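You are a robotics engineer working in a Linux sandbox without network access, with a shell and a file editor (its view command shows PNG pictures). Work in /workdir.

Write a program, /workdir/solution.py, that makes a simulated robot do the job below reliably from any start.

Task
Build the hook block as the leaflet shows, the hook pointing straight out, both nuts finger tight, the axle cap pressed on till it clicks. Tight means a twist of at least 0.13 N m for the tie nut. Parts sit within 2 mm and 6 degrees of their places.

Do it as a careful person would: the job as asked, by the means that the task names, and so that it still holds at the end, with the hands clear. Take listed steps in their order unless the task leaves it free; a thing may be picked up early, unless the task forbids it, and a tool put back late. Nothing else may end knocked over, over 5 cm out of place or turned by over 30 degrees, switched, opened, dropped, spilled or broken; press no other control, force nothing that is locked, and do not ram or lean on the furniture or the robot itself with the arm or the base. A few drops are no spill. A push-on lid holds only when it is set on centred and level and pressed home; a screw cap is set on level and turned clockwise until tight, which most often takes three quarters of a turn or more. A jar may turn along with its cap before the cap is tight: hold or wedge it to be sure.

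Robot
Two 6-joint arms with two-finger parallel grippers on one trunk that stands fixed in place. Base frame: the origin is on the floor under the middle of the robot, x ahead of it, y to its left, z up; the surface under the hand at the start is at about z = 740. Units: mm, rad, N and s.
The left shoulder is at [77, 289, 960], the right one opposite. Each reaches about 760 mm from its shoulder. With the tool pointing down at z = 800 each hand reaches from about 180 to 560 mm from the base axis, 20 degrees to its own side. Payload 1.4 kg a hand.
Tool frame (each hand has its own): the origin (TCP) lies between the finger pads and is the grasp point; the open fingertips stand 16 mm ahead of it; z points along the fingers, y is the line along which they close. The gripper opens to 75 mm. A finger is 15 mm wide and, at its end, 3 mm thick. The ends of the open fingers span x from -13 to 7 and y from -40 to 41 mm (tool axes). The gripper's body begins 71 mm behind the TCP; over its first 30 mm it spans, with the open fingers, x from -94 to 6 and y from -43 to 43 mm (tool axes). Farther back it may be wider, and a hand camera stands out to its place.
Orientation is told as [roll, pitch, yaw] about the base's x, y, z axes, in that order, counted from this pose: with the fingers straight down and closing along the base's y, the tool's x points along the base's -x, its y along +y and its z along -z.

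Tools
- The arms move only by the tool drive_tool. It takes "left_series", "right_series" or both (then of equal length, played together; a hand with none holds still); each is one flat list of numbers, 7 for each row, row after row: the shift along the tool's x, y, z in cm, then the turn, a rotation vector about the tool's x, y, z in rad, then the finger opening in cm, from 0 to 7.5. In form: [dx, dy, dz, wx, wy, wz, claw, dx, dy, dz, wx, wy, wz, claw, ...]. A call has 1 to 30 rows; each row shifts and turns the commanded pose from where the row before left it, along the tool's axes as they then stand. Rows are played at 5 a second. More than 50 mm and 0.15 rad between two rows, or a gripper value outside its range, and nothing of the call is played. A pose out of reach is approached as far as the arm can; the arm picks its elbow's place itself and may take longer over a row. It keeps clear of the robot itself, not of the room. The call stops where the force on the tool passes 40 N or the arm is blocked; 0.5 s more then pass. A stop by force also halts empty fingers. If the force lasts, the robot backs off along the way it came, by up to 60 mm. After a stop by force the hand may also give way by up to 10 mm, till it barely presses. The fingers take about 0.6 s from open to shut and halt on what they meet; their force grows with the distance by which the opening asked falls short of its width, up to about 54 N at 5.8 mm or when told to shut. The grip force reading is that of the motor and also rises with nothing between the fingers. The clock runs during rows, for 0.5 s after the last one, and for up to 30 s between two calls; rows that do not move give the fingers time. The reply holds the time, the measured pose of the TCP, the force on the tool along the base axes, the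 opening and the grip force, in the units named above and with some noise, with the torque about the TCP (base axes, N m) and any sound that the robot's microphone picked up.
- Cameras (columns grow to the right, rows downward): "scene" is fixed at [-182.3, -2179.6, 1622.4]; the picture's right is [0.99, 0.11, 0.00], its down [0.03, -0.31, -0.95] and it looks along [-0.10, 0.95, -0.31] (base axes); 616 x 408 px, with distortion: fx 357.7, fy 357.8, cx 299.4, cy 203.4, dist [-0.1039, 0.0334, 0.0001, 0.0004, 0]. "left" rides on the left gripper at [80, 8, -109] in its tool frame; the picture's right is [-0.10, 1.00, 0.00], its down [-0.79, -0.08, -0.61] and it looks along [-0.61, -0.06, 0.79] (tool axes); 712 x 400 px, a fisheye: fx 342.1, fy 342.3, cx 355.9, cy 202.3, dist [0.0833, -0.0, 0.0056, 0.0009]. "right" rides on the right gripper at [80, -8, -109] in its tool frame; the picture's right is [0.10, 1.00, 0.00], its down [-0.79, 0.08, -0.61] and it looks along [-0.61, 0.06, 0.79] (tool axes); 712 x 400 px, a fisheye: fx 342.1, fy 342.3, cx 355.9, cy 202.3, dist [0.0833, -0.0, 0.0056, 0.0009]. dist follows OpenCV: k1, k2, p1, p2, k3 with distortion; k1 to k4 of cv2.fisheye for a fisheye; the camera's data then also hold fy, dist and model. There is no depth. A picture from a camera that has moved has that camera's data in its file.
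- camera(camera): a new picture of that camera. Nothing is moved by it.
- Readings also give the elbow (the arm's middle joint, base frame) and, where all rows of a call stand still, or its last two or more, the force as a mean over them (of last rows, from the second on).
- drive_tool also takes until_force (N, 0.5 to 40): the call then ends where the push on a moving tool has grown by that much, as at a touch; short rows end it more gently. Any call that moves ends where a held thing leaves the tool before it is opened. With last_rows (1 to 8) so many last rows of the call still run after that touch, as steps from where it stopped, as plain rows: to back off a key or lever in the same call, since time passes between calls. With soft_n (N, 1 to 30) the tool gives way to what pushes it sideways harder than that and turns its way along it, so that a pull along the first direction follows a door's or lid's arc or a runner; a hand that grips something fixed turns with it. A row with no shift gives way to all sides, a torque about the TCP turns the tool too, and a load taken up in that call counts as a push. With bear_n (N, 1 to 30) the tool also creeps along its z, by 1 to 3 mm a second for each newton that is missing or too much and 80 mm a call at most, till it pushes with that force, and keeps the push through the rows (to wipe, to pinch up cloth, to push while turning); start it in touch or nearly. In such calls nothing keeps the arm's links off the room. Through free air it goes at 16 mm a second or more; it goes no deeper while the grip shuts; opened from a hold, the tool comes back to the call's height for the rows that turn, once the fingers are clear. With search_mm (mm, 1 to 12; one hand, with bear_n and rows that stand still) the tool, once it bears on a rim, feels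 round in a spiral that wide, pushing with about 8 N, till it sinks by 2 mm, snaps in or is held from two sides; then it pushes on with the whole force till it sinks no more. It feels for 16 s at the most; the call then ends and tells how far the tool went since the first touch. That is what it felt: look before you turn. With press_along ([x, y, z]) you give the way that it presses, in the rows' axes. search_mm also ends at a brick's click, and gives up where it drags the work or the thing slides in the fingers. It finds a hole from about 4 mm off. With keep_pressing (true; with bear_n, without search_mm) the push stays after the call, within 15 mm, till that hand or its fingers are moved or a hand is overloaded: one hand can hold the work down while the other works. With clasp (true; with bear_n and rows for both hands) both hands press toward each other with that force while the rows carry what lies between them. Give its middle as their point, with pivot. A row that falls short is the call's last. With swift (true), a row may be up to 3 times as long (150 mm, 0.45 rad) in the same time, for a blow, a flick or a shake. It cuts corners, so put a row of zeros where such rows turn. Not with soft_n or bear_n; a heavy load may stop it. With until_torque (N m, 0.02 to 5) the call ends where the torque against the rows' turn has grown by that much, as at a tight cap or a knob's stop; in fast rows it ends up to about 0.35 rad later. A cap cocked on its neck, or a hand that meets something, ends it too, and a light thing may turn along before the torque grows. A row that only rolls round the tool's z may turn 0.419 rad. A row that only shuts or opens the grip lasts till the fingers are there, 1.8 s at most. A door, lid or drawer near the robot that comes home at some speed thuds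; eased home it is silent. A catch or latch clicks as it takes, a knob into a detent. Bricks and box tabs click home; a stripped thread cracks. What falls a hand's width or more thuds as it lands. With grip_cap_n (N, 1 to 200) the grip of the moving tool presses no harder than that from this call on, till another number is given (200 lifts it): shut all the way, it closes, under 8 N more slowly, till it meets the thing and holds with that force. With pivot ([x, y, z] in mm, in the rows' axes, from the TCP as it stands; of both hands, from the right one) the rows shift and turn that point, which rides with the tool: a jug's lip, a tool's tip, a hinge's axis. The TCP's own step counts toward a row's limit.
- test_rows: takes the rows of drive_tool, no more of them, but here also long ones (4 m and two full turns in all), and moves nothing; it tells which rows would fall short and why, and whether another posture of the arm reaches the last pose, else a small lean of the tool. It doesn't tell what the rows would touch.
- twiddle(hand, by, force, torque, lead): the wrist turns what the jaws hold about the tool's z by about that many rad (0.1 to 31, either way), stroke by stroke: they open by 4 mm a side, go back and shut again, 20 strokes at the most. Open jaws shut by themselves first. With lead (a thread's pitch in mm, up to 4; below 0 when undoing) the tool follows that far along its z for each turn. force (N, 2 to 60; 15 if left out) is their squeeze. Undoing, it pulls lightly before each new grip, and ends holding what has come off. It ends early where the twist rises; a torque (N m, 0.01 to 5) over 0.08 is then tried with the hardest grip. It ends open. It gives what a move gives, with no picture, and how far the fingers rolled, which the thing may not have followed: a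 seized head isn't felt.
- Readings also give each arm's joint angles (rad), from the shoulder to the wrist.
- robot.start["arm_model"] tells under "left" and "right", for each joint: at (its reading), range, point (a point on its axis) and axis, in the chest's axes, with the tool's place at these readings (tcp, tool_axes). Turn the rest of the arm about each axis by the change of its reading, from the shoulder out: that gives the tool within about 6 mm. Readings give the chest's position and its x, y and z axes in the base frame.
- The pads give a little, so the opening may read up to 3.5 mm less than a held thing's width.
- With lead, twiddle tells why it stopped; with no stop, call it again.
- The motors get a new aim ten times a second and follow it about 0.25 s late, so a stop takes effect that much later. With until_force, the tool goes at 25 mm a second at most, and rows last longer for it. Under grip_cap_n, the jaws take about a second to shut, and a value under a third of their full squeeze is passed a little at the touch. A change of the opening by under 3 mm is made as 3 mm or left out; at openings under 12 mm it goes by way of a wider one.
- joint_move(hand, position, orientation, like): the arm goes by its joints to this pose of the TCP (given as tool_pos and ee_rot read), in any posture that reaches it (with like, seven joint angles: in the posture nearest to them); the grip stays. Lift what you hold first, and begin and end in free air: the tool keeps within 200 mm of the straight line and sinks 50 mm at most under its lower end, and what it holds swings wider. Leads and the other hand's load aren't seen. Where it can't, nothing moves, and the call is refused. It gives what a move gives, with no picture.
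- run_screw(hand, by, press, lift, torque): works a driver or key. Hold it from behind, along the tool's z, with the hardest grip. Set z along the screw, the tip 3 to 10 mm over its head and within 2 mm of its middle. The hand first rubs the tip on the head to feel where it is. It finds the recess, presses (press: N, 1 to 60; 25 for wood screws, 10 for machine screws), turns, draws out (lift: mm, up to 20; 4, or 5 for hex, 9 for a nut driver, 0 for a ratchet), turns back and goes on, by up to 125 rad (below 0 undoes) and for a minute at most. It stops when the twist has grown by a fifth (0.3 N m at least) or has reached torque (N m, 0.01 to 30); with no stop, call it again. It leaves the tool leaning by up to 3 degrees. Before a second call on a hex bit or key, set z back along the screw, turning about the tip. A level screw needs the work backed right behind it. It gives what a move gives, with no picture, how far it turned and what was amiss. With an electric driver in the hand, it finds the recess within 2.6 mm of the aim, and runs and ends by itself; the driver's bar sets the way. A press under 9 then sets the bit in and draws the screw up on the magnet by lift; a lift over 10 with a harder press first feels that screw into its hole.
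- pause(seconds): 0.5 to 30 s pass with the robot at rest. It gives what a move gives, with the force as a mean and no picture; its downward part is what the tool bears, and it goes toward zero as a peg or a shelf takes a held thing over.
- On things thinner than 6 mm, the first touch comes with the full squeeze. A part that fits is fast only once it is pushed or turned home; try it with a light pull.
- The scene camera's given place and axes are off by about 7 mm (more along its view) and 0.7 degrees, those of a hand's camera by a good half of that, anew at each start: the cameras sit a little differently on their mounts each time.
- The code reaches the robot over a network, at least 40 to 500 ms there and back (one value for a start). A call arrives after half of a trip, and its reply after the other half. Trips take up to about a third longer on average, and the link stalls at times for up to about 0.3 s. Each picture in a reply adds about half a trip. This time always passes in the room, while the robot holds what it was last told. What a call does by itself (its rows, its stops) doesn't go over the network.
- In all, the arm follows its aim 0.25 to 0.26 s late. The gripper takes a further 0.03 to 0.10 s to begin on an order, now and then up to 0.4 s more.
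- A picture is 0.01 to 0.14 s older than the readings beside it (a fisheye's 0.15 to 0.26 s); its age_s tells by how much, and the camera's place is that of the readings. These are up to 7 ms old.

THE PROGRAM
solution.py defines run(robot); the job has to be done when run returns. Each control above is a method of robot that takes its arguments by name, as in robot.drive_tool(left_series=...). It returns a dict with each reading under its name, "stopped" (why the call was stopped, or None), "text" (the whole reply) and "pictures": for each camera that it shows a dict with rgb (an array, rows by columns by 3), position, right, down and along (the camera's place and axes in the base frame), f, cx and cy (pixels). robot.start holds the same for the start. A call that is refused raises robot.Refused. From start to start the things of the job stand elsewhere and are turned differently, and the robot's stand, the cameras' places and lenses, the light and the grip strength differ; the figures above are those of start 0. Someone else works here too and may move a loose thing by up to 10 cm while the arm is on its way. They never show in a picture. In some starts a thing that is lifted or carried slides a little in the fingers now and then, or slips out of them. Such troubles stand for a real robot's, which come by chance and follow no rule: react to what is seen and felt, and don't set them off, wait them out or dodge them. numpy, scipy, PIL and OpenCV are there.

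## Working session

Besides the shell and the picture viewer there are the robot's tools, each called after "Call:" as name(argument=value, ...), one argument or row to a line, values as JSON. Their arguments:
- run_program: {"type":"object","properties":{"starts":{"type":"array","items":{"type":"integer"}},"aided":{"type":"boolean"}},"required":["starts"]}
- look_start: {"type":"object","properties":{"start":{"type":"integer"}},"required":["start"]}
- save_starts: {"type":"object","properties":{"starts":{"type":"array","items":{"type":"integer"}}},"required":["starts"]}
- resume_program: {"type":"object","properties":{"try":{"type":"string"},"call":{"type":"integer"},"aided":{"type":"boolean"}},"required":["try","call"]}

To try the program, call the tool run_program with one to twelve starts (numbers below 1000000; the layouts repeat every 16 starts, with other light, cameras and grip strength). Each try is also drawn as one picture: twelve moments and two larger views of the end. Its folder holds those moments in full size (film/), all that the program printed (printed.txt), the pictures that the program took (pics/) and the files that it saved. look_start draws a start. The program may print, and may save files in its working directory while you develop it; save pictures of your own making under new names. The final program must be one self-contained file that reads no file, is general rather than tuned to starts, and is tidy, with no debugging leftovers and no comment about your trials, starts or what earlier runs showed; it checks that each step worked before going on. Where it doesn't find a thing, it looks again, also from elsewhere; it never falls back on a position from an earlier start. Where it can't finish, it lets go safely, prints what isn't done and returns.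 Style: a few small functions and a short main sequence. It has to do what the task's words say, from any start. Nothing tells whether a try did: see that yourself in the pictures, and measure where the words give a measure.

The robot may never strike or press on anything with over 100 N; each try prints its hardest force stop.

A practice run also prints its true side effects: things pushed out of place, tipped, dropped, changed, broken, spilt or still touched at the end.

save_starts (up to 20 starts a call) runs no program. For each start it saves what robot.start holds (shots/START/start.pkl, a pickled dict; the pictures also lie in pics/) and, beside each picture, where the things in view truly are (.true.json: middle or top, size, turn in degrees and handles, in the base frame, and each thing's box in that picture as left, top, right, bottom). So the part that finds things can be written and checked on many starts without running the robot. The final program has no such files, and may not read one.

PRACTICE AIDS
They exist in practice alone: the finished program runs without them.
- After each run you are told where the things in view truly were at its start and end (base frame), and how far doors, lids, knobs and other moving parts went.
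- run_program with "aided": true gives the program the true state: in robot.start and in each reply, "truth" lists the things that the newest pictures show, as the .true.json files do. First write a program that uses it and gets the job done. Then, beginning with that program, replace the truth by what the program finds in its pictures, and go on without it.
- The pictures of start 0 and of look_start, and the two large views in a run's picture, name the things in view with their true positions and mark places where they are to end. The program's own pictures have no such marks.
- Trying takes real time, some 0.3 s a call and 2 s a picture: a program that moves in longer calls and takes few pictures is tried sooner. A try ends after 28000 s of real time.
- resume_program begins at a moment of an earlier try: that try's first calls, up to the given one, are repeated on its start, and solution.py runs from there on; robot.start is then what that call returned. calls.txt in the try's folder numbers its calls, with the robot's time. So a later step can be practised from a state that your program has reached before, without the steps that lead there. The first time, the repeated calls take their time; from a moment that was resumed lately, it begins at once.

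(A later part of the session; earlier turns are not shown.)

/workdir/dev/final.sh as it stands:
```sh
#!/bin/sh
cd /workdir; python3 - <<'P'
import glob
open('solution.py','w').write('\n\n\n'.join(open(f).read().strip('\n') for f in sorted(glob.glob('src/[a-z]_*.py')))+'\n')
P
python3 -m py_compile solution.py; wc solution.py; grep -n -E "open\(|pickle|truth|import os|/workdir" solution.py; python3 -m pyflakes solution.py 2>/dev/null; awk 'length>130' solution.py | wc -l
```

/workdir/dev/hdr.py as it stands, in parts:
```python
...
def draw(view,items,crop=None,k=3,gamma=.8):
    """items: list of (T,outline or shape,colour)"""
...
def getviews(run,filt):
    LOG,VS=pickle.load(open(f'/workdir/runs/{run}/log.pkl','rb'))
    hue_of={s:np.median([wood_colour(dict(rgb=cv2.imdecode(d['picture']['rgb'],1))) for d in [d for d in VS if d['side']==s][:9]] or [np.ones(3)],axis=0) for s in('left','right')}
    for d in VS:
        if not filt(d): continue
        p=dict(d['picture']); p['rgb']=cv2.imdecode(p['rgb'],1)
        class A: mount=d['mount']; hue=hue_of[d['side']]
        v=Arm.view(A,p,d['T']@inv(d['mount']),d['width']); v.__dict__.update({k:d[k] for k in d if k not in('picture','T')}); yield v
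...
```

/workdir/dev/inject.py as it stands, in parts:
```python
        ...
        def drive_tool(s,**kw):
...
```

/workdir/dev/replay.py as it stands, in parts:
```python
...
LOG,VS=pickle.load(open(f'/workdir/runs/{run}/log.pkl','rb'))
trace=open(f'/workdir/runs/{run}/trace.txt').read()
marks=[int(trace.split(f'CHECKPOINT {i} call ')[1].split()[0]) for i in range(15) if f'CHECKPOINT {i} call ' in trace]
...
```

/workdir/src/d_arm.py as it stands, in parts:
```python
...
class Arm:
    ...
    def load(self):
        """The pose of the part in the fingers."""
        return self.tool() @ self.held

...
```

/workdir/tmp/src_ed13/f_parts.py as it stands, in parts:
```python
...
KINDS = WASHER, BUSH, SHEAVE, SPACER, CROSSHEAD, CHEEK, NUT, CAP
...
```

```bash
cd /workdir && sh dev/step.sh 048_start221 3 . 220 | head -30; sh dev/step.sh 048_start205 3 . 220 | head -9; cat > tmp/d16.py <<'E'
exec(open('/workdir/dev/hdr.py').read())
run='048_start221'
LOG,VS=pickle.load(open(f'/workdir/runs/{run}/log.pkl','rb'))
for c in LOG:
    if 194<=c[1]<=208:
        print(c[1],c[2],{k:v for k,v in c[3].items() if 'series' not in k},len(c[3].get('left_series',[]))//7,c[3].get('left_series',[0])[-1],c[4].get('left_tool_pos'),c[4].get('left_ft_force'),c[4].get('left_gripper_width'),c[4].get('left_finger_force'),str(c[4].get('stopped'))[:130],c[4].get('heard'))
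        print('    ',[(t['centre'],t['tilt']) for t in c[4].get('truth',[]) if 'sheave washer' in t['name']])
del LOG,VS
ims=[]
for v in getviews(run,lambda d:190<=d['n']<=225):
    print(v.n,v.tag)
    ims.append(draw(v,[(v.item[1],KINDS[v.item[0]].outline,(255,0,0))] if v.item else [],None,1.2))
ims=(ims+[ims[0]*0]*4)[:4]
cv2.imwrite('/workdir/tmp/a.png',np.vstack([np.hstack(ims[:2]),np.hstack(ims[2:])])[...,::-1])
E
python3 tmp/d16.py; grep -n "WASHER" -A4 src/f_parts.py | head -40
```

```text
STEP 3 washer ['210984', '210984']
 plan left 6.0 at [88. 435. -0.] tilts 0.41 0.40 goal [0. 24. 46.] seats
 locate #194 [87.2 434.3 -0.9] true-est [0.8 0.7 0.4] tilt 0/1
 locate #197 [86.5 435.2 -1.2] true-est [1.6 -0.1 0.7] tilt 0/2
 press3 #203 tip [88.7 434.9 0.] load [80. 459.2 -7.6] F [-4.8, -2.0, 6.4] w 51.9 
EVENT #204 None stopped in row 1 (left hand): the held thing left the tool; the comman
 jaws0 #204 tip [91.5 436.4 1.4] load [82.9 460.8 -6.1] F [3.0, 0.2, 1.5] w 0.0 : the held thing left the tool; the commanded pose is now the 
 jaws52.0 #205 tip [92.9 434.9 1.3] load [84.4 459.2 -6.5] F [3.6, -0.8, 1.3] w 51.9 
TROUBLE the fingers missed the washer
 notice 6 [(118.0, -126.0, -1.0, 0.77, 'true-est [1.3 0.8 0.5] tilt 0/2')]
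 notice 6 [(119.0, -125.0, 1.0, 0.76, 'true-est [0.2 0.5 -1.1] tilt 0/1')]
 plan right 7.2 at [119. -125. 1.] tilts 0.42 0.40 goal [0. 24. 46.] seats
 locate #234 [116.9 -124.2 2.8] true-est [2.2 -0.8 -3.3] tilt 0/2
 locate #236 [116.5 -122.9 2.6] true-est [2.6 -2.1 -3.1] tilt 0/3
 press3 #242 tip [118.8 -122.3 4.8] load [112.1 -124.1 19.2] F [-1.9, -1.0, 6.0] w 51.9 
 jaws0 #243 tip [119.9 -123.6 4.8] load [113.1 -125.5 19.2] F [-5.3, -0.7, 3.6] w 35.7 
 took #244 0.62 off [-0.1 2.1 0. 0.3 -0.3 0.1] w 35.7 true-est [3.7 -1.1 21.6] tilt 0/1
 watch #247 jig 0.67 [1.6 -0.1 -0.8] at [1.3 24.5 97.7] lean [0.4 1.] moved [0 1 0 0 0 0] true-est [0.7 0.4 -0.2] tilt 1/1
 watch #252 jig 0.70 [0.7 -1. 0.1] at [0.9 23. 78.6] lean [0. -0.] moved [0 1 0 0 0 0] true-est [0.1 1. -0.1] tilt 0/0
 watch #257 jig 0.72 [0.2 0. -0.1] at [0.1 24.8 76.7] lean [0.2 0.1] moved [0 1 0 0 0 0] true-est [-0.1 0.2 -0.2] tilt 0/0
 watch #262 jig 0.72 [-0.2 0.5 0.2] at [-0.3 24.3 78.6] lean [0.2 -0.2] moved [0 1 0 0 0 0] true-est [0.2 0.7 -0.1] tilt 0/0
 stir0.7 #263 tip [1.8 27.9 71.4] load [0. 24.4 69.6] F [-3.2, -2.0, -0.8] w 35.7 
 shift[0 0 -4] #264 tip [1.4 27.7 68.3] load [-0.5 24.2 66.5] F [-3.2, -0.7, 0.3] w 35.7 
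 watch #265 jig 0.68 [0.3 -0.4 -0.1] at [-0.1 23.8 66.4] lean [0.4 0.3] moved [0 1 0 0 0 0] true-est [0.1 0.2 0.1] tilt 0/0
 shift[0. 0. -20.4] #266 tip [1.5 27.8 47.3] load [-0.2 24.3 45.4] F [-1.2, 0.0, 1.1] w 35.7 
 jaws52.0 #267 tip [1.8 28.6 46.7] load [-0. 25.1 44.9] F [0.1, 1.6, 0.8] w 51.6 
 inspect #270 0.79 [-0. 0. -0.1] lean [-1.3 -0.6] yaw -0.0 true-est [0. 0. 0.5] tilt 1/0
CHECKPOINT 4 call 270
STEP 3 washer ['209904', '209904']
 plan left 6.0 at [88. 435. 0.] tilts 0.39 0.40 goal [0. 24. 46.] seats
 locate #174 [87.6 433.3 -0.3] true-est [0.4 1.8 -0.2] tilt 0/1
 locate #176 [87.9 433.4 -0.4] true-est [0. 1.7 -0.1] tilt 0/1
 press3 #180 tip [90.7 430.6 1.3] load [105.6 451.5 -8.2] F [0.7, 0.8, 5.9] w 52.0 
 jaws0 #181 tip [90. 428.3 0.8] load [104.9 449.1 -9.] F [-4.8, -0.5, 5.8] w 36.7 
 took #182 0.38 off [0. -0.4 -0. 1.4 -0.1 -0.5] w 36.7 true-est [0.5 1.2 24.3] tilt 0/0
 watch #185 jig 0.62 [0.2 -0.5 -0.2] at [-0.3 24.5 95.] lean [-0.3 -1.1] moved [0 1 0 0 0 0] true-est [0.4 0.5 0.5] tilt 0/1
 watch #190 jig 0.62 [0.2 -0.1 -0.3] at [0.1 23.8 77.1] lean [0.1 0.] moved [0 1 0 0 0 0] true-est [-0.1 0.2 0.4] tilt 1/0
194 camera {'camera': 'left'} 0 0 None None None None None None
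     [([553.0, 406.0, 741.0], 0), ([465.0, -5.0, 757.0], 0), ([584.0, -154.0, 741.0], 0)]
195 drive_tool {} 6 7.5 [550.2, 411.4, 784.8] [-0.6, -0.4, 1.4] 75.0 0.1 None None
     [([553.0, 406.0, 741.0], 0), ([465.0, -5.0, 757.0], 0), ([584.0, -154.0, 741.0], 0)]
196 drive_tool {} 4 7.5 [553.1, 411.7, 785.4] [0.4, -0.1, 0.9] 75.0 0.0 None None
     [([553.0, 406.0, 741.0], 0), ([465.0, -5.0, 757.0], 0), ([584.0, -154.0, 741.0], 0)]
197 camera {'camera': 'left'} 0 0 None None None None None None
     [([553.0, 406.0, 741.0], 0), ([465.0, -5.0, 757.0], 0), ([584.0, -154.0, 741.0], 0)]
198 drive_tool {} 5 5.2 [551.7, 410.4, 781.3] [0.3, 1.3, 0.7] 51.9 0.0 None None
     [([553.0, 406.0, 741.0], 0), ([465.0, -5.0, 757.0], 0), ([584.0, -154.0, 741.0], 0)]
199 drive_tool {} 4 5.2 [550.3, 411.1, 780.4] [1.9, -0.1, -1.4] 51.9 0.1 None None
     [([553.0, 406.0, 741.0], 0), ([465.0, -5.0, 757.0], 0), ([584.0, -154.0, 741.0], 0)]
200 drive_tool {} 4 5.2 [551.1, 411.5, 782.5] [-4.0, -0.7, 0.9] 51.9 0.1 None None
     [([553.0, 406.0, 741.0], 0), ([465.0, -5.0, 757.0], 0), ([584.0, -154.0, 741.0], 0)]
201 drive_tool {} 4 5.2 [551.5, 411.6, 782.6] [-1.5, 0.4, 1.1] 51.9 0.1 None None
     [([553.0, 406.0, 741.0], 0), ([465.0, -5.0, 757.0], 0), ([584.0, -154.0, 741.0], 0)]
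202 drive_tool {} 6 5.2 [550.8, 409.0, 763.2] [-0.1, 0.5, 1.7] 51.9 0.1 None None
     [([553.0, 406.0, 741.0], 0), ([465.0, -5.0, 757.0], 0), ([584.0, -154.0, 741.0], 0)]
203 drive_tool {'bear_n': 3, 'press_along': [0.40984222633910716, -0.0001852445883628006, 0.9121564093914196]} 6 5.2 [550.7, 408.7, 759.4] [-4.8, -2.0, 6.4] 51.9 0.1 None None
     [([553.0, 406.0, 741.0], 0), ([465.0, -5.0, 757.0], 0), ([584.0, -154.0, 741.0], 0)]
204 drive_tool {'grip_cap_n': 50} 3 0.0 [553.3, 410.1, 760.8] [3.0, 0.2, 1.5] 0.0 42.9 stopped in row 1 (left hand): the held thing left the tool; the commanded pose is now the measured one None
     [([905.0, 557.0, 741.0], 0), ([465.0, -5.0, 757.0], 0), ([584.0, -154.0, 741.0], 0)]
205 drive_tool {} 2 5.2 [554.5, 408.7, 760.8] [3.6, -0.8, 1.3] 51.9 0.1 None None
     [([905.0, 557.0, 741.0], 0), ([465.0, -5.0, 757.0], 0), ([584.0, -154.0, 741.0], 0)]
206 drive_tool {} 12 5.2 [554.6, 406.0, 864.1] [0.4, 0.6, -2.3] 51.9 0.1 None None
     [([905.0, 557.0, 741.0], 0), ([465.0, -5.0, 757.0], 0), ([584.0, -154.0, 741.0], 0)]
207 drive_tool {} 6 5.2 [555.0, 406.7, 892.4] [-0.2, -0.5, -1.8] 51.9 0.1 None None
     [([905.0, 557.0, 741.0], 0), ([465.0, -5.0, 757.0], 0), ([584.0, -154.0, 741.0], 0)]
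208 drive_tool {} 16 7.5 [227.5, 451.2, 955.3] [2.2, 1.3, 1.0] 75.0 0.0 None None
     [([905.0, 557.0, 741.0], 0), ([465.0, -5.0, 757.0], 0), ([584.0, -154.0, 741.0], 0)]
192 inspect sheave
194 locate washer
197 locate washer
209 search washer
211 search washer
213 search washer
215 search washer
217 search washer
219 search washer
222 search washer
224 search washer
188:WASHER = Kind('washer', 3, [post(0, 0, 0, 19, 3)], washer_outline,
189-              [Look((white, 11, 26, (0, 0, 3)),
190-                    [(white, ring(11.5, 3)), (white, ring(16.5, 3)), (other_than(white), ring(24, 3))],
191-                    [lying(0), lying(16), lying(5, (.25, 0, 0)), lying(10, (.55, 0, 0))], .15)],
192-              {38: [grip(z, tilt) for z in (0, -4) for tilt in TILTS]}, 50, ROUND, .05)
--
232:KINDS = WASHER, BUSH, SHEAVE, SPACER, CROSSHEAD, CHEEK, NUT, CAP
233-
234-
235-@dataclasses.dataclass(eq=False)
236-class Part:
```

View /workdir/tmp/a.png

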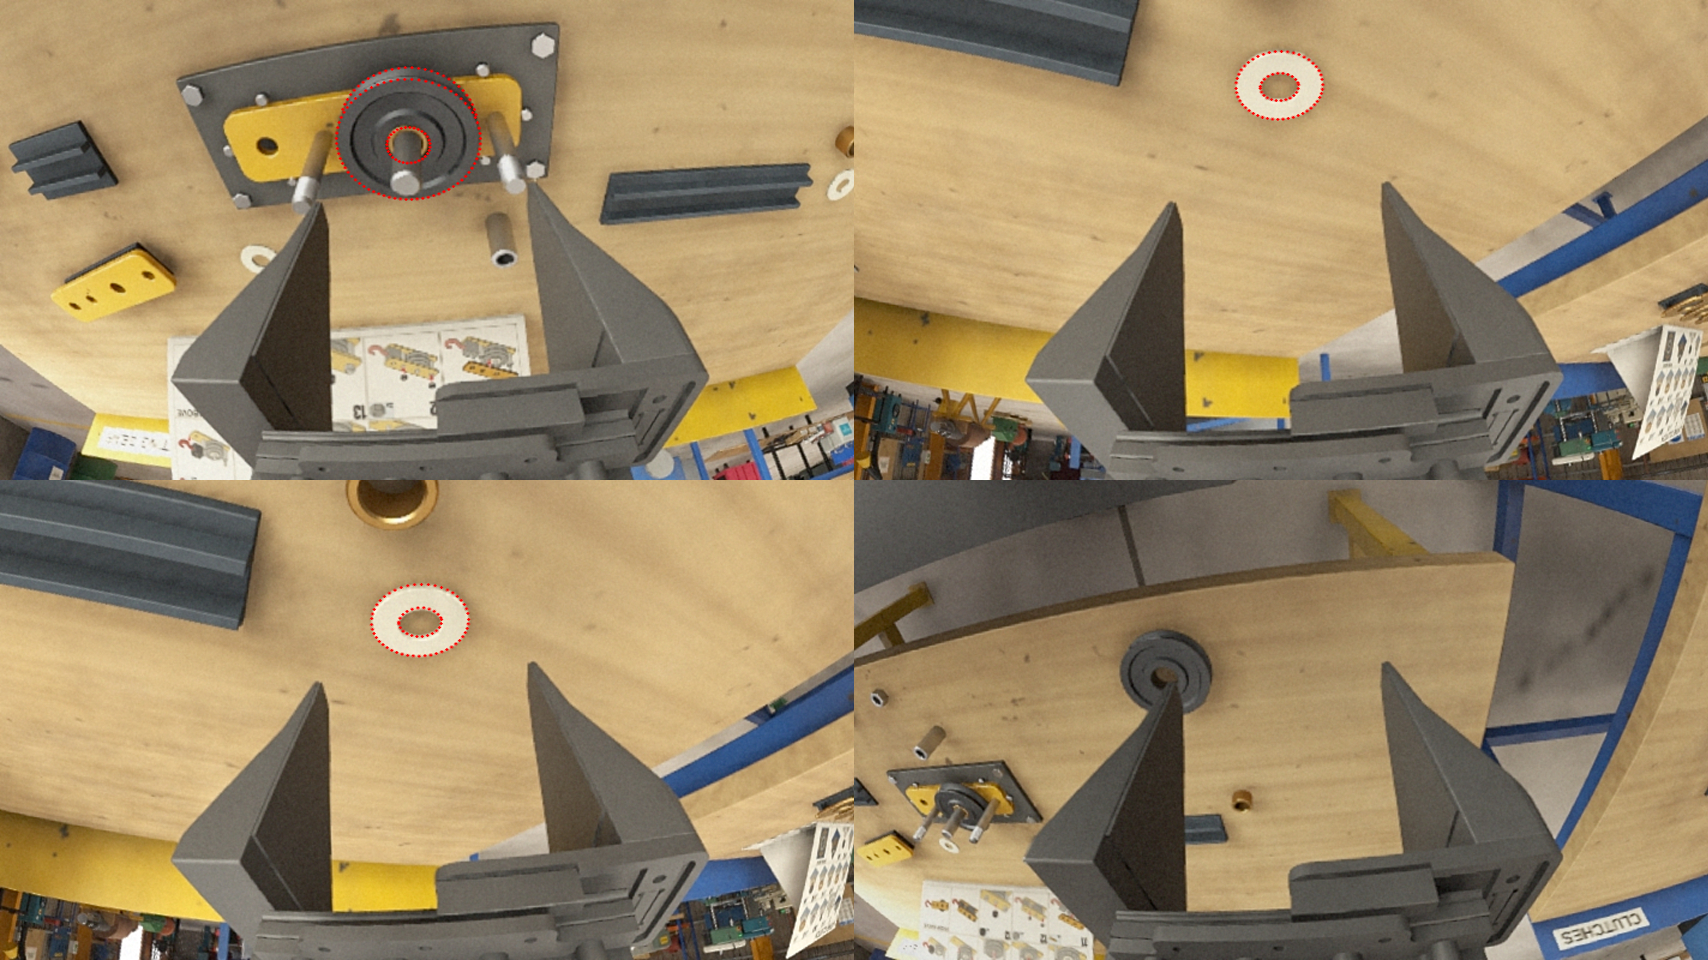

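```bash
cd /workdir && grep -n "def grip" -A14 src/f_parts.py; sed -n '150,232p' src/f_parts.py; for k in "missed the washer" "missed the" "washer left" "washer lies badly"; do echo "$k: $(grep -c "$k" runs/0{3,4}*/trace.txt | grep -v ':0' | tr '\n' ' ' | sed 's/runs\///g; s/\/trace.txt//g')"; done; cat runs/0{3,4}*/trace.txt | awk '/^STEP/{s=$3} /took/{n[s]++} END{for(k in n) print k,n[k]}'
```

```text
86:def grip(z, tilt=0., x=0., y=0., yaw=0.):
87-    """The tool's pose on a part, with the lowest spot of the fingertips at this place."""
88-    lowest = -1.4 + 5.4 * np.clip(tilt / .3, -1, 1)
89-    return hand_pose(x, y, z, yaw, tilt) @ pose((-lowest, 0, -TIP))
90-
91-
92-def end_grip(roll, yaw):
93-    """A grip on the two end faces of the crosshead, rolled about the hook's shank."""
94-    return pose((0, 0, 28), (0, roll, 0)) @ grip(8, yaw=yaw)
95-
96-
97-def either_end(turns, height):
98-    return np.concatenate([turns, turns @ flip(height)])
99-
100-
    count: int
    bodies: list      # its solids
    outline: object
    looks: list       # its usual look, and that after a fall if it differs
    grips: dict       # for each of the fingers' openings on it, the tool's poses
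    force: float
    alike: np.ndarray  # the turns that leave it the same
    sway: float = .01  # by how much it may swing in the fingers
    play: float = .3   # by how much it may creep sideways in them
    spare: float = 14.  # how much wider than the part the fingers open
    holds: np.ndarray = None  # the poses, relative to its own, at which it can be taken
    stands: list = (np.eye(4),)  # the ways in which it may be set down
    rough: list = ()  # openings and grips that only serve to move it to a better place

    def __post_init__(self):
        pairs = [(width, grip) for width, grips in self.grips.items() for grip in grips]
        self.exact = np.arange(len(pairs) + len(self.rough)) < len(pairs)
        self.widths, self.grips = map(np.array, zip(*pairs, *self.rough))
        self.holds = self.alike if self.holds is None else self.holds
        self.top = self.bodies[0][0][2, 3] + self.bodies[0][4]

    def solids(self, T):
        return [(T @ body[0], *body[1:]) for body in self.bodies]

    def turned(self, way):
        """All the different turns about the upright of a way to lie."""
        return ROUND[:24 // len(self.alike) if way[2, 2] == 1 else 24] @ way


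def toppling(name, radius, height, outline, looks, grips, force, alike, rough=()):
    """A kind of round part of which there are two. One that has fallen over is turned and stood up in steps."""
    way = looks[1].ways[0]
    rough = [*rough, *((width, inv(way) @ grip(z, tilt, yaw=yaw)) for width, yaw in ((2 * radius, 0), (height, np.pi / 2))
                       for z, tilt in ((0, 0), (0, .4), (0, .75), (5, 0)))]
    return Kind(name, 2, [post(0, 0, 0, radius, height)], outline, looks, grips, force, alike,
                holds=either_end(alike, height), stands=[np.eye(4), way], rough=rough)


WASHER = Kind('washer', 3, [post(0, 0, 0, 19, 3)], washer_outline,
              [Look((white, 11, 26, (0, 0, 3)),
                    [(white, ring(11.5, 3)), (white, ring(16.5, 3)), (other_than(white), ring(24, 3))],
                    [lying(0), lying(16), lying(5, (.25, 0, 0)), lying(10, (.55, 0, 0))], .15)],
              {38: [grip(z, tilt) for z in (0, -4) for tilt in TILTS]}, 50, ROUND, .05)
BUSH = toppling('bush', 12, 16, ring_outline(11.8, 8.45, 16, ANY),
                Look((bronze, 7, 22, (0, 0, 8)), [(bronze, ring(10, 16)), (bronze, ring(9, 7))]).and_lying(12, 16),
                {24: [grip(0, tilt) for tilt in TILTS]}, 40, ROUND)
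SHEAVE = Kind('sheave', 2, [post(0, 0, 0, 42, 16)], sheave_outline,
              Look((grey, 35, 56, (0, 0, 12)), [(grey, ring(37, 16)), (grey, ring(24, 16))])
              .and_leaning(lying(16), lying(6, (.14, 0, 0)), lying(12, (.3, 0, 0))),
              {32.5: [grip(9, tilt, -4 * np.clip(tilt / .3, -1, 1), y) for y in (25, -25) for tilt in (0, .2, .4, .55, -.2)]},
              60, ROUND, sway=.08, play=4, spare=9)
SPACER = toppling('spacer', 10, 42, ring_outline(9.9, 6.4, 42, ANY),
                  Look((grey, 6, 19, (0, 0, 42)), [(grey, ring(8.3, 42)), (dark, ring(2, 42))]).and_lying(10, 42),
                  {20: [grip(22, tilt) for tilt in TILTS]}, 40, ROUND)
HOOK_RESTS = hook_ways((28.6, 0, .25), (18, 1.57, -.15), (18, -1.57, -.15), (36.5, 0, 0))
HOOK_OVER = pose((0, 0, 56), (0, np.pi, 0))
CROSSHEAD = Kind('crosshead', 1, [(pose((0, 0, 7.5)), 16, 22, 1, 41), post(0, 0, 0, 7, 56),
                                  (pose((0, -36, 22)), 6, 15, 1, 12), post(0, -73, 21, 25, 14)], crosshead_outline,
                 Look((scarlet, 13, 36, (0, -68, 28)),
                      [(scarlet, np.c_[HOOK[4:, :2], [28] * 10]), *((dark, ring(12, z) * (1, 1.4, 1)) for z in (17, 39))],
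                      HOOK_RESTS, .15)
                 .and_leaning(HOOK_RESTS[0] @ HOOK_OVER,
                              *hook_ways(*((30 + 20 * dip, k * np.pi / 4, dip) for k in range(8) for dip in (-.1, .35)))),
                 {32: [grip(26, tilt, y=y, yaw=yaw) for yaw, y in zip(ACROSS, (-16, -11)) for tilt in (0, .2, .4, .6, -.25)],
                  44: [end_grip(side * roll, yaw) for yaw in (0, np.pi) for side in (1, -1) for roll in (.8, 1.57, 2.35)]},
                 60, ROUND[:1], .2, 1.2, stands=HOOK_RESTS[:3])
CHEEK = Kind('drilled cheek', 1, [(pose(), 27, 94, 12, 8)], cheek_outline,
             Look((yellow, 18, 40, (0, 0, 8)),
                  [(yellow, rectangle(20, 84, 8, 8, ANY, 20)[:, :3]), (dark, np.array([(0, y, 8) for y, _ in CHEEK_HOLES]))],
                  [lying(0), lying(16)])
             .and_leaning(*(lying(10, side * np.array(turn)) for side in (1, -1) for turn in ((.1, 0, 0), (0, .35, 0)))),
             {54: [grip(0, tilt, yaw=yaw) for yaw in ACROSS for tilt in (0, .2, .4)]}, 60, ROUND[:1], sway=.05, spare=20,
             holds=np.array([pose((0, 0, -18 * abs(roll)), (0, roll, 0)) for roll in np.linspace(-.3, .3, 9)]),
             rough=[*((54, grip(0, tilt, yaw=yaw)) for yaw in ACROSS for tilt in (.6, .75)),
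                    *((21, grip(2, tilt, x, AXLE, yaw)) for x in (16, -16) for yaw in ACROSS for tilt in (0, .3))])
NUT = toppling('nut', 11, 12, from_either_end(nut_outline, 12),
               Look((grey, 6, 17, (0, 0, 12)), [(grey, ring(8, 12))]).and_lying(9.5, 12, np.pi / 2),
               {19: [grip(0, tilt) for tilt in TILTS]}, 25, ROUND[::4], [(22, grip(0, tilt, yaw=np.pi / 2)) for tilt in (.92, -.65)])
CAP = Kind('axle cap', 1, [post(0, 0, 0, 13, 13)], ring_outline(12.8, 0, 12.5, DARK),
           [Look((charcoal, 8, 21, (0, 0, 12)), [(charcoal, ring(9, 13)), (charcoal, ring(3, 13))])],
           {26: [grip(0, tilt) for tilt in TILTS]}, 25, ROUND)
HOOK_END = dataclasses.replace(CROSSHEAD, grips={49: [grip(20, tilt, -1.3, -73, yaw) for yaw in ACROSS for tilt in TILTS]})
KINDS = WASHER, BUSH, SHEAVE, SPACER, CROSSHEAD, CHEEK, NUT, CAP
missed the washer: 041_start56:1 048_start221:1 
missed the: 034_start19:1 036_start33:9 036_start36:3 036_start38:1 041_start51:1 041_start53:1 041_start55:2 041_start56:1 041_start61:1 048_start221:1 
washer left: 
washer lies badly: 041_start62:1 
spacer 145
nut 131
sheave 160
washer 213
crosshead 105
axle 61
bush 147
drilled 121
```

```bash
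cd /workdir; cat > tmp/w.py <<'E'
def run(robot):
    def go(tag,rows,**k):
        r=robot.drive_tool(left_series=[float(v) for row in rows for v in row],**k)
        print(tag,r['left_tool_pos'],r['left_ee_rot'],r['left_ft_force'],r['left_gripper_width'],r['left_finger_force'],str(r['stopped'])[:60])
        p=robot.camera(camera='left'); print('   ',[(t['centre'],t['tilt']) for t in p.get('truth',[]) if 'sheave washer' in t['name'] and t['centre'][1]>200])
    Z=[0]*7
    print(robot.start['left_tool_pos'],robot.start['left_ee_rot'])
    for f in FORCES: go(f,[Z]*3,grip_cap_n=f)
    go('lift',[[-.41,0,-.91,0,0,0,0]]*3+[Z]*2)
E
(echo "FORCES=[12,20,30,40,50]"; cat tmp/w.py) > solution.py; sed -n '200,206p' runs/048_start221/calls.txt | cut -c1-150
```

```text
200 409.3 s drive_tool
201 410.8 s drive_tool
202 412.6 s drive_tool
203 414.5 s drive_tool
204 416.3 s drive_tool
205 417.7 s drive_tool
206 420.7 s drive_tool
```

Call:
resume_program(
  try="048_start221",
  call=203,
  aided=true,
)

```text
start 221: the program ran to its end; ended at 426 s after 12 calls; force stops 0; side effects: none; picture: runs/049_start221/film.png
truly, at the start (base frame, mm): sheave washer middle [553.0, 406.0, 741.0], turned 179.0 degrees; sheave bush middle [498.0, 373.0, 748.0], turned -154.0 degrees; rope sheave middle [393.0, 155.0, 748.0], turned -91.0 degrees; sheave washer middle [368.0, 158.0, 757.0], turned -130.0 degrees; sheave bush middle [419.0, 390.0, 748.0], turned 128.0 degrees; rope sheave middle [322.0, 333.0, 748.0], turned 57.0 degrees; sheave washer middle [584.0, -154.0, 741.0], turned 121.0 degrees; spacer tube middle [565.0, 53.0, 761.0], turned 105.0 degrees; spacer tube middle [358.0, 14.0, 761.0], turned 157.0 degrees; crosshead with hook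 middle [412.0, -426.0, 759.0], turned 98.0 degrees; drilled cheek middle [590.0, -336.0, 760.0], turned -74.0 degrees; tie nut middle [335.0, -465.0, 746.0], turned -70.0 degrees; tie nut middle [294.0, -47.0, 746.0], turned -77.0 degrees; axle cap middle [310.0, -152.0, 746.0], turned 104.0 degrees; studded cheek middle [465.0, -29.0, 786.0], turned -90.0 degrees; hook rest middle [450.0, -290.0, 748.0], turned -90.0 degrees
truly, at the end (base frame, mm): sheave washer middle [573.0, 415.0, 741.0], turned 147.0 degrees; sheave bush middle [498.0, 373.0, 748.0], turned -154.0 degrees; rope sheave middle [465.0, -4.0, 767.0], turned -122.0 degrees; rope sheave middle [322.0, 333.0, 748.0], turned 57.0 degrees; sheave washer middle [584.0, -154.0, 741.0], turned 121.0 degrees; spacer tube middle [565.0, 53.0, 761.0], turned 105.0 degrees; spacer tube middle [358.0, 14.0, 761.0], turned 157.0 degrees; crosshead with hook middle [412.0, -426.0, 759.0], turned 98.0 degrees; drilled cheek middle [590.0, -336.0, 760.0], turned -74.0 degrees; tie nut middle [335.0, -465.0, 746.0], turned -70.0 degrees; tie nut middle [294.0, -47.0, 746.0], turned -77.0 degrees; axle cap middle [310.0, -152.0, 746.0], turned 104.0 degrees; long washer rest middle [550.0, 240.0, 748.0], turned -90.0 degrees; hook rest middle [450.0, -290.0, 748.0], turned -90.0 degrees; cheek rest middle [590.0, -336.0, 748.0], turned -74.0 degrees; studded cheek middle [465.0, -29.0, 786.0], turned -90.0 degrees
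[550.7, 408.7, 759.5] [-0.054, -0.443, 0.564]
12 [556.4, 411.0, 762.9] [-0.056, -0.473, 0.566] [-0.7, -0.6, 2.2] 15.3 0.0 stopped in row 3 (left hand): the held thing left the tool; 
    [([571.0, 416.0, 741.0], 0)]
20 [556.5, 410.6, 763.0] [-0.052, -0.471, 0.564] [-3.9, -0.9, 1.9] 0.0 7.1 None
    [([573.0, 415.0, 741.0], 0)]
30 [556.5, 410.5, 762.9] [-0.052, -0.471, 0.564] [-2.9, -1.4, 2.1] 0.0 7.1 None
    [([573.0, 415.0, 742.0], 0)]
40 [556.5, 410.6, 762.9] [-0.052, -0.471, 0.564] [-2.6, -0.5, 1.7] 0.0 7.2 None
    [([573.0, 415.0, 742.0], 0)]
50 [556.5, 410.6, 762.9] [-0.052, -0.471, 0.564] [-3.8, -0.2, 1.8] 0.0 7.1 None
    [([573.0, 415.0, 742.0], 0)]
lift [553.3, 411.2, 789.1] [-0.049, -0.464, 0.562] [0.9, 0.1, -2.5] 0.0 7.0 None
    [([573.0, 415.0, 741.0], 0)]
```

```bash
cd /workdir; cat > solution.py <<'E'
def run(robot):
    def go(tag,rows,**k):
        r=robot.drive_tool(left_series=[float(v) for row in rows for v in row],**k)
        print(tag,r['left_tool_pos'],r['left_ee_rot'],r['left_ft_force'],r['left_gripper_width'],r['left_finger_force'],str(r['stopped'])[:60],r['text'][:160].replace('\n',' ') if 'bear_n' in k else '')
    def see():
        p=robot.camera(camera='left'); print('   ',[(t['centre'],t['tilt']) for t in p.get('truth',[]) if 'sheave washer' in t['name'] and t['centre'][1]>200])
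    O=[0]*6+[5.2]; Z=[0]*7; D=[.41,0,.912]
    print(robot.start['left_tool_pos'],robot.start['left_ee_rot']); see()
    go('rest',[O]*4)
    go('press3',[O]*6,bear_n=3,press_along=D)
    go('press3',[O]*6,bear_n=3,press_along=D)
    go('press6',[O]*6,bear_n=6,press_along=D); see()
    go('shut',[Z]*3,grip_cap_n=20); see()
    go('lift',[[-.41,0,-.91,0,0,0,0]]*3+[Z]*2); see()
E
```

```text
(no output)
```

Call:
resume_program(
  try="048_start221",
  call=203,
  aided=true,
)

```text
start 221: the program ran to its end; ended at 427 s after 10 calls; force stops 0; side effects: hb washer0 is still touched; picture: runs/050_start221/film.png
truly, at the start (base frame, mm): sheave washer middle [553.0, 406.0, 741.0], turned 179.0 degrees; sheave bush middle [498.0, 373.0, 748.0], turned -154.0 degrees; rope sheave middle [393.0, 155.0, 748.0], turned -91.0 degrees; sheave washer middle [368.0, 158.0, 757.0], turned -130.0 degrees; sheave bush middle [419.0, 390.0, 748.0], turned 128.0 degrees; rope sheave middle [322.0, 333.0, 748.0], turned 57.0 degrees; sheave washer middle [584.0, -154.0, 741.0], turned 121.0 degrees; spacer tube middle [565.0, 53.0, 761.0], turned 105.0 degrees; spacer tube middle [358.0, 14.0, 761.0], turned 157.0 degrees; crosshead with hook middle [412.0, -426.0, 759.0], turned 98.0 degrees; drilled cheek middle [590.0, -336.0, 760.0], turned -74.0 degrees; tie nut middle [335.0, -465.0, 746.0], turned -70.0 degrees; tie nut middle [294.0, -47.0, 746.0], turned -77.0 degrees; axle cap middle [310.0, -152.0, 746.0], turned 104.0 degrees; studded cheek middle [465.0, -29.0, 786.0], turned -90.0 degrees; hook rest middle [450.0, -290.0, 748.0], turned -90.0 degrees
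truly, at the end (base frame, mm): sheave washer middle [555.0, 406.0, 762.0], turned 165.0 degrees; sheave bush middle [498.0, 373.0, 748.0], turned -154.0 degrees; rope sheave middle [465.0, -4.0, 767.0], turned -122.0 degrees; rope sheave middle [322.0, 333.0, 748.0], turned 57.0 degrees; sheave washer middle [584.0, -154.0, 741.0], turned 121.0 degrees; spacer tube middle [565.0, 53.0, 761.0], turned 105.0 degrees; spacer tube middle [358.0, 14.0, 761.0], turned 157.0 degrees; crosshead with hook middle [412.0, -426.0, 759.0], turned 98.0 degrees; drilled cheek middle [590.0, -336.0, 760.0], turned -74.0 degrees; tie nut middle [335.0, -465.0, 746.0], turned -70.0 degrees; tie nut middle [294.0, -47.0, 746.0], turned -77.0 degrees; axle cap middle [310.0, -152.0, 746.0], turned 104.0 degrees; long washer rest middle [550.0, 240.0, 748.0], turned -90.0 degrees; hook rest middle [450.0, -290.0, 748.0], turned -90.0 degrees; studded cheek middle [465.0, -29.0, 786.0], turned -90.0 degrees; cheek rest middle [590.0, -336.0, 748.0], turned -74.0 degrees
[550.7, 408.7, 759.5] [-0.054, -0.443, 0.564]
    [([553.0, 406.0, 741.0], 0)]
rest [550.7, 408.7, 759.5] [-0.054, -0.443, 0.564] [-4.6, -1.3, 6.6] 51.9 0.0 None 
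press3 [550.7, 408.8, 759.5] [-0.054, -0.443, 0.564] [-4.7, -0.9, 6.7] 51.9 0.4 None time: 418.0 left_tool_pos: [550.7, 408.8, 759.5] left_ee_rot: [-0.054, -0.443, 0.564] left_ft_force: [-4.7, -0.9, 6.7] left_mean force: [-4.12, -0.81, 6.42] lef
press3 [550.7, 408.8, 759.4] [-0.052, -0.443, 0.564] [-3.5, -0.5, 6.9] 51.9 0.1 None time: 419.8 left_tool_pos: [550.7, 408.8, 759.4] left_ee_rot: [-0.052, -0.443, 0.564] left_ft_force: [-3.5, -0.5, 6.9] left_mean force: [-3.15, -0.68, 6.8] left
press6 [550.5, 408.6, 759.2] [-0.052, -0.443, 0.562] [-1.4, -0.2, 9.0] 51.9 0.0 None time: 421.7 left_tool_pos: [550.5, 408.6, 759.2] left_ee_rot: [-0.052, -0.443, 0.562] left_ft_force: [-1.4, -0.2, 9.0] left_mean force: [-3.05, -0.68, 9.0] left
    [([553.0, 406.0, 741.0], 0)]
shut [552.0, 408.2, 758.9] [-0.053, -0.449, 0.56] [-1.1, 0.0, 9.3] 36.0 16.3 None 
    [([557.0, 408.0, 742.0], 0)]
lift [549.6, 408.4, 782.0] [-0.056, -0.443, 0.562] [0.4, -0.8, -2.0] 36.0 16.9 None 
    [([555.0, 406.0, 762.0], 0)]
```

```bash
cd /workdir && ls && sh dev/final.sh && wc -l solution.py && cat src/j_handling.py
```

```text
__pycache__
dev
pics
runs
shots
solution.py
src
start0
tmp
 1733 11159 83311 solution.py
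2
1733 solution.py
# ---------------------------------------------------------------- handling

def locate(bench, arm, part, search):
    """Corrects a part's pose from a close look, unless something hides it."""
    doubt = spread(max(.015, part.look.wobble / 2), .1, 5, 2.5)
    seen = match(arm.look(), part, doubt, bench.solids(), search, .65)
    if part.kind is CROSSHEAD:
        over = match(seen.view, dataclasses.replace(seen, T=seen.T @ HOOK_OVER), doubt, bench.solids(), 6, .65)
        if over.score > max(SURE, seen.score + .03):
            bench.loose.append(over)
            raise Trouble('the crosshead lies the other way up')
    if seen.score > .25:
        part.T = seen.T
    elif in_sight(seen.view, part, bench.block()):
        bench.doubt(part)
        raise Trouble(f'the {part.kind.name} is no longer in its place')


def reach_for(bench, arm, move):
    """Brings the open fingers round a part. Returns whether they stand on what it lies on."""
    arm.opening = OPEN
    arm.travel(raised(move.part.T @ move.reach, HOVER))
    locate(bench, arm, move.part, 16)
    arm.go(raised(move.part.T @ move.reach, 26), 2)
    locate(bench, arm, move.part, 6)
    arm.opening, tool = arm.span + move.part.kind.spare, move.part.T @ move.reach
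    arm.go(raised(tool, 22))
    below = carry(raised(tool, -5), [(x, side * (arm.span / 2 + 2), TIP) for x in (-6, 4) for side in (1, -1)])
    standing = min(distance_to(solid, below).min() for solid in [TABLE, *bench.solids()]) < 0
    arm.drive([arm.as_read(raised(tool, 3 * standing))], 6)
    if standing:
        arm.press(3)
    return standing


def take(bench, move):
    """Grips a part, measures how it lies in the fingers and lifts it."""
    arm, part, kind = bench.use(move.arm), move.part, move.part.kind
    arm.span, arm.grip = kind.widths[move.grip], kind.grips[move.grip]
    bench.loose.remove(part)
    standing = reach_for(bench, arm, move)
    tool = part.T @ move.reach
    if norm(gap(arm.tool(), tool)[3:]) < 8:
        arm.jaws(0, kind.force)
    arm.kind = kind
    if not arm.holds():
        let_go(arm)
        raise Trouble(f'the fingers missed the {kind.name}')
    offset = gap(arm.tool(), tool)[3:]
    flush = standing and abs(offset[2]) < 4 and abs(part.T[2, 2]) > .98
    guess = arm.tool() @ pose(offset * (1, 1, not flush) @ tool[:3, :3] * (1, 0, 1)) @ inv(arm.grip)
    T, arm.match, _ = arm.look().fit(kind.outline, guess, spread(.025, .04, 2.2, .35 if flush else 1.3), search=10)
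    arm.held = arm.taken = inv(arm.tool()) @ (T if arm.match > .25 else guess)
    arm.lift(30)
    if not arm.holds():
        raise Trouble(f'the {kind.name} left the fingers')


def watch(bench, arm, most=.19):
    """Looks at the jig and at the held part, which may have sunk or swung a little. Returns whether it is seen."""
    if not arm.holds():
        raise Trouble(f'the {arm.kind.name} left the fingers')
    view, outline, sway = arm.look(), arm.kind.outline, arm.kind.sway
    arm.learn(view, arm.q, bench.block() + arm.kind.solids(arm.load()))
    tool, pads = view.T @ inv(arm.mount), pose((0, 0, TIP - 4))
    lever = np.eye(6)
    lever[3:, :3] = np.cross(np.eye(3), (tool @ arm.taken - tool @ pads)[:3, 3]).T
    firm = lever @ spread(sway, .04, .15 + 5 * sway, .6) @ lever.T
    loose = lever @ spread(sway, .04, arm.kind.play, 3) @ lever.T
    T, seen, _ = view.fit(outline, tool @ arm.taken, firm, start=tool @ arm.held)
    swings = [pads @ pose(turn=k * sway * axis) @ inv(pads) for axis in np.eye(3)[:2] for k in range(-4, 5)]
    slid, better, _ = max((view.fit(outline, tool @ swing @ arm.taken, loose, search=22) for swing in swings),
                          key=lambda fit: fit[1])
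    if better > max(.3, seen + (.08 if seen < .8 * arm.match else .2)):
        T, seen, arm.taken = slid, better, inv(tool) @ slid
    if seen < max(.2, .45 * arm.match):
        return False
    arm.held = inv(tool) @ T
    if norm(rotvec(arm.grip @ arm.held)) > most:
        raise Trouble(f'the {arm.kind.name} lies badly in the fingers')
    return True


def align(bench, arm, goal):
    """Brings the held part to a pose."""
    for tries in range(8):
        watch(bench, arm)
        miss = gap(arm.load(), goal)
        if norm(miss[3:5]) < .45 + .15 * tries and abs(miss[5]) < 2.5 and norm(miss[:3]) < .02 + .004 * tries:
            return
        arm.go(goal @ inv(arm.held), .4)


def let_go(arm):
    arm.jaws(arm.span + arm.kind.spare)
    arm.kind = None
    arm.rise()


def set_down(bench, arm, wish=None):
    """Puts the held part down on a free place, the one wished for or else the easiest. The table sets it straight."""
    arm.held = inv(arm.grip)
    places = free_places(bench, arm.kind, arm.load()[:3, 3]).reshape(-1, 4, 4) if wish is None else wish[None]
    place = raised(best_goal(bench, arm, raised(places, 6), -RELAY * places[:, 2, 2]), -6)
    arm.travel(raised(place, 45) @ arm.grip)
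    arm.drive([arm.as_read(raised(place, 6) @ arm.grip)], 8)
    arm.press(3)
    bench.loose.append(Part(arm.kind, place, .5))
    let_go(arm)


def enter(bench, arm, seat):
    """Lowers the held part onto its shaft or into its hole. Returns whether it is in."""
    for radius, depth in (.7, arm.load()[2, 3] - seat.mouth + 3), (1.3, 0):
        arm.stir(radius, depth)
        arm.shift((0, 0, -4 if depth else -2), 2)
        seen, T = watch(bench, arm, .4), arm.load()
        if not seen or T[2, 2] < .96 or norm(T[:2, 3] - (0, seat.y)) > 5:
            return False
        if T[2, 3] < seat.mouth - 4.6:
            return True
    arm.gauge(seat.mouth - .2)
    return False


def sound(bench, arm, seat):
    """Stands the held part beside its hole for a moment, to learn just how it lies in the fingers."""
    spot = pose((0, seat.y - 16, seat.mouth))
    arm.travel(raised(spot, 20) @ inv(arm.held))
    watch(bench, arm)
    arm.go(raised(spot, 6) @ inv(arm.held), 1.5)
    arm.press(3, 12)
    watch(bench, arm)
    arm.gauge(seat.mouth)
    arm.lift(30)


def peek(bench, arm, above):
    """Over its seat the cheek hides the jig: looks at it from either side, with the arm bent and loaded alike."""
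    shoulder = pose(carry(arm.base, arm.points[0]))
    places = np.array([shoulder @ spin(swing) @ inv(shoulder) @ above for swing in (0, -.17, .17)])
    costs = rate(arm, CHEEK, places, bench.solids(), held=True)[:, 0]
    for place in places[1:][costs[1:] < costs[0] + 8]:
        arm.travel(place @ inv(arm.held))
        watch(bench, arm)


def insert(bench, arm, seat):
    """Takes the held part to its seat, lowers it as far as the fingers can follow and lets go.

    Distances along the camera's line of sight are the least sure, so further tries aim a little off along it.
    """
    if seat.kind is CROSSHEAD:
        sound(bench, arm, seat)
    for bias in 0, -.7, .9, -1.6:
        goal = best_goal(bench, arm, *seat.releases())
        ahead = unit((goal @ inv(arm.held))[:3, 0] * (1, 1, 0))
        entry = pose(bias * ahead) @ raised(goal, seat.mouth - goal[2, 3])
        if seat.kind is CHEEK:
            peek(bench, arm, raised(entry, 15))
        arm.travel(raised(entry, 20) @ inv(arm.held))
        align(bench, arm, raised(entry, 3.5))
        if enter(bench, arm, seat):
            arm.shift((0, 0, min(0, goal[2, 3] - arm.load()[2, 3])), 5, until_force=15)
            if goal[2, 3] < seat.z + 1:
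                arm.press(3)
            return let_go(arm)
        arm.rise()
    raise Trouble(f'the {seat.kind.name} did not go on')


def recover(bench):
    """After trouble, sets down what the hand still holds. Returns whether the hand has lost a part."""
    arm = bench.busy
    arm.rise()
    if arm.holds():
        try:
            set_down(bench, arm)
        except Trouble:
            if arm.holds():
                raise
    lost, arm.kind = arm.kind is not None, None
    return lost


# ---------------------------------------------------------------- checking a seat

LEANS = [np.eye(4)] + [pose(turn=lean * T[:3, 0]) for T in ROUND[::3] for lean in (.14, .28)]
SWINGS = [spin(yaw) for yaw in np.linspace(-1.5, 1.5, 61)]


def on_shaft(view, seat, solids):
    """The part on a seat's shaft, at the height and with the lean that fit best."""
    kind, leaning = seat.kind, seat.kind in (WASHER, SHEAVE, CHEEK)
    turns = LEANS if leaning else {NUT: ROUND[:4], CROSSHEAD: SWINGS}.get(kind, ROUND[:1])
    heights = np.arange(0, seat.mouth - seat.z + 2, 3.6)
    poses = np.array([raised(seat.pose(), z) @ turn for z in heights for turn in turns])
    likely = colour_match(view, kind.looks[0], poses, solids) - poses[:, 2, 3] / 500 + (poses[:, 2, 3] < seat.z + 12)
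    doubt = spread(.06 if leaning else .01, .15, 1 if kind is SHEAVE else .25, 3)
    tries = [match(view, Part(kind, poses[k]), doubt, solids, 0) for k in np.argsort(-likely)[:92]]
    return max(tries, key=lambda part: part.score + .06 * seat.holds(part))


def inspect(bench, seat):
    """Looks at a seat, from other sides too if need be. Returns the part there, home or not, or else None."""
    arm = bench.busy
    arm.opening = OPEN
    for yaw in 0, .8, -.8:
        arm.travel(arm.drawn_in(hand_pose(0, seat.y, 140, yaw, .15) @ pose((15, 0, 0)))[0])
        view = arm.look()
        arm.learn(view, arm.q, bench.block() + seat.kind.solids(seat.pose()))
        part = on_shaft(view, seat, bench.block())
        if part.score > .27:
            return part
    return None


def touch(bench, part, seat, opening):
    """Sets the fingertips, opened so far along its lean, on the top of a part in the block. Returns the arm."""
    lean, top = part.T[:3, 2] * (1, 1, 0), part.T[2, 3] + part.kind.top
    grips = np.array([grip(top + 4 + norm(lean) * opening / 2, tilt) for tilt in TILTS])
    tools = (pose((0, seat.y, 0)) @ ROUND[:, None] @ grips).reshape(-1, 4, 4)
    others = [solid for solid in bench.solids(part) if solid[0][2, 3] + solid[4] > top + 4]
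    room = crowding(raised(tools, -12), (opening,), others) + 25 * norm(np.cross(tools[:, :3, 1], lean), axis=1)
    arm, best = handiest(bench, lambda arm: strain(arm, tools) + room, f'the top of the {part.kind.name}')
    tool, arm.opening = tools[best], opening
    arm.travel(raised(tool, max(20, STUD_TOP + TIP + 8 - tool[2, 3])))
    arm.learn(arm.look(), arm.q, bench.block() + part.solids())
    arm.go(tool, 1)
    arm.press(4, 12)
    return arm


def settle(bench, seat):
    """Checks that a part is on its seat, and pushes it home if it sticks. Returns it, or None if it is not there."""
    for force in 20, 26, 30, 30, None:
        part = inspect(bench, seat)
        if part is None or seat.holds(part):
            return part
        if force:
            arm = touch(bench, part, seat, min(44, 1.6 * part.kind.bodies[0][1]))
            arm.press(force / 2, 10)
            arm.press(force, 10)
            arm.rise()
    raise Trouble(f'the {seat.kind.name} sticks above its seat')
```

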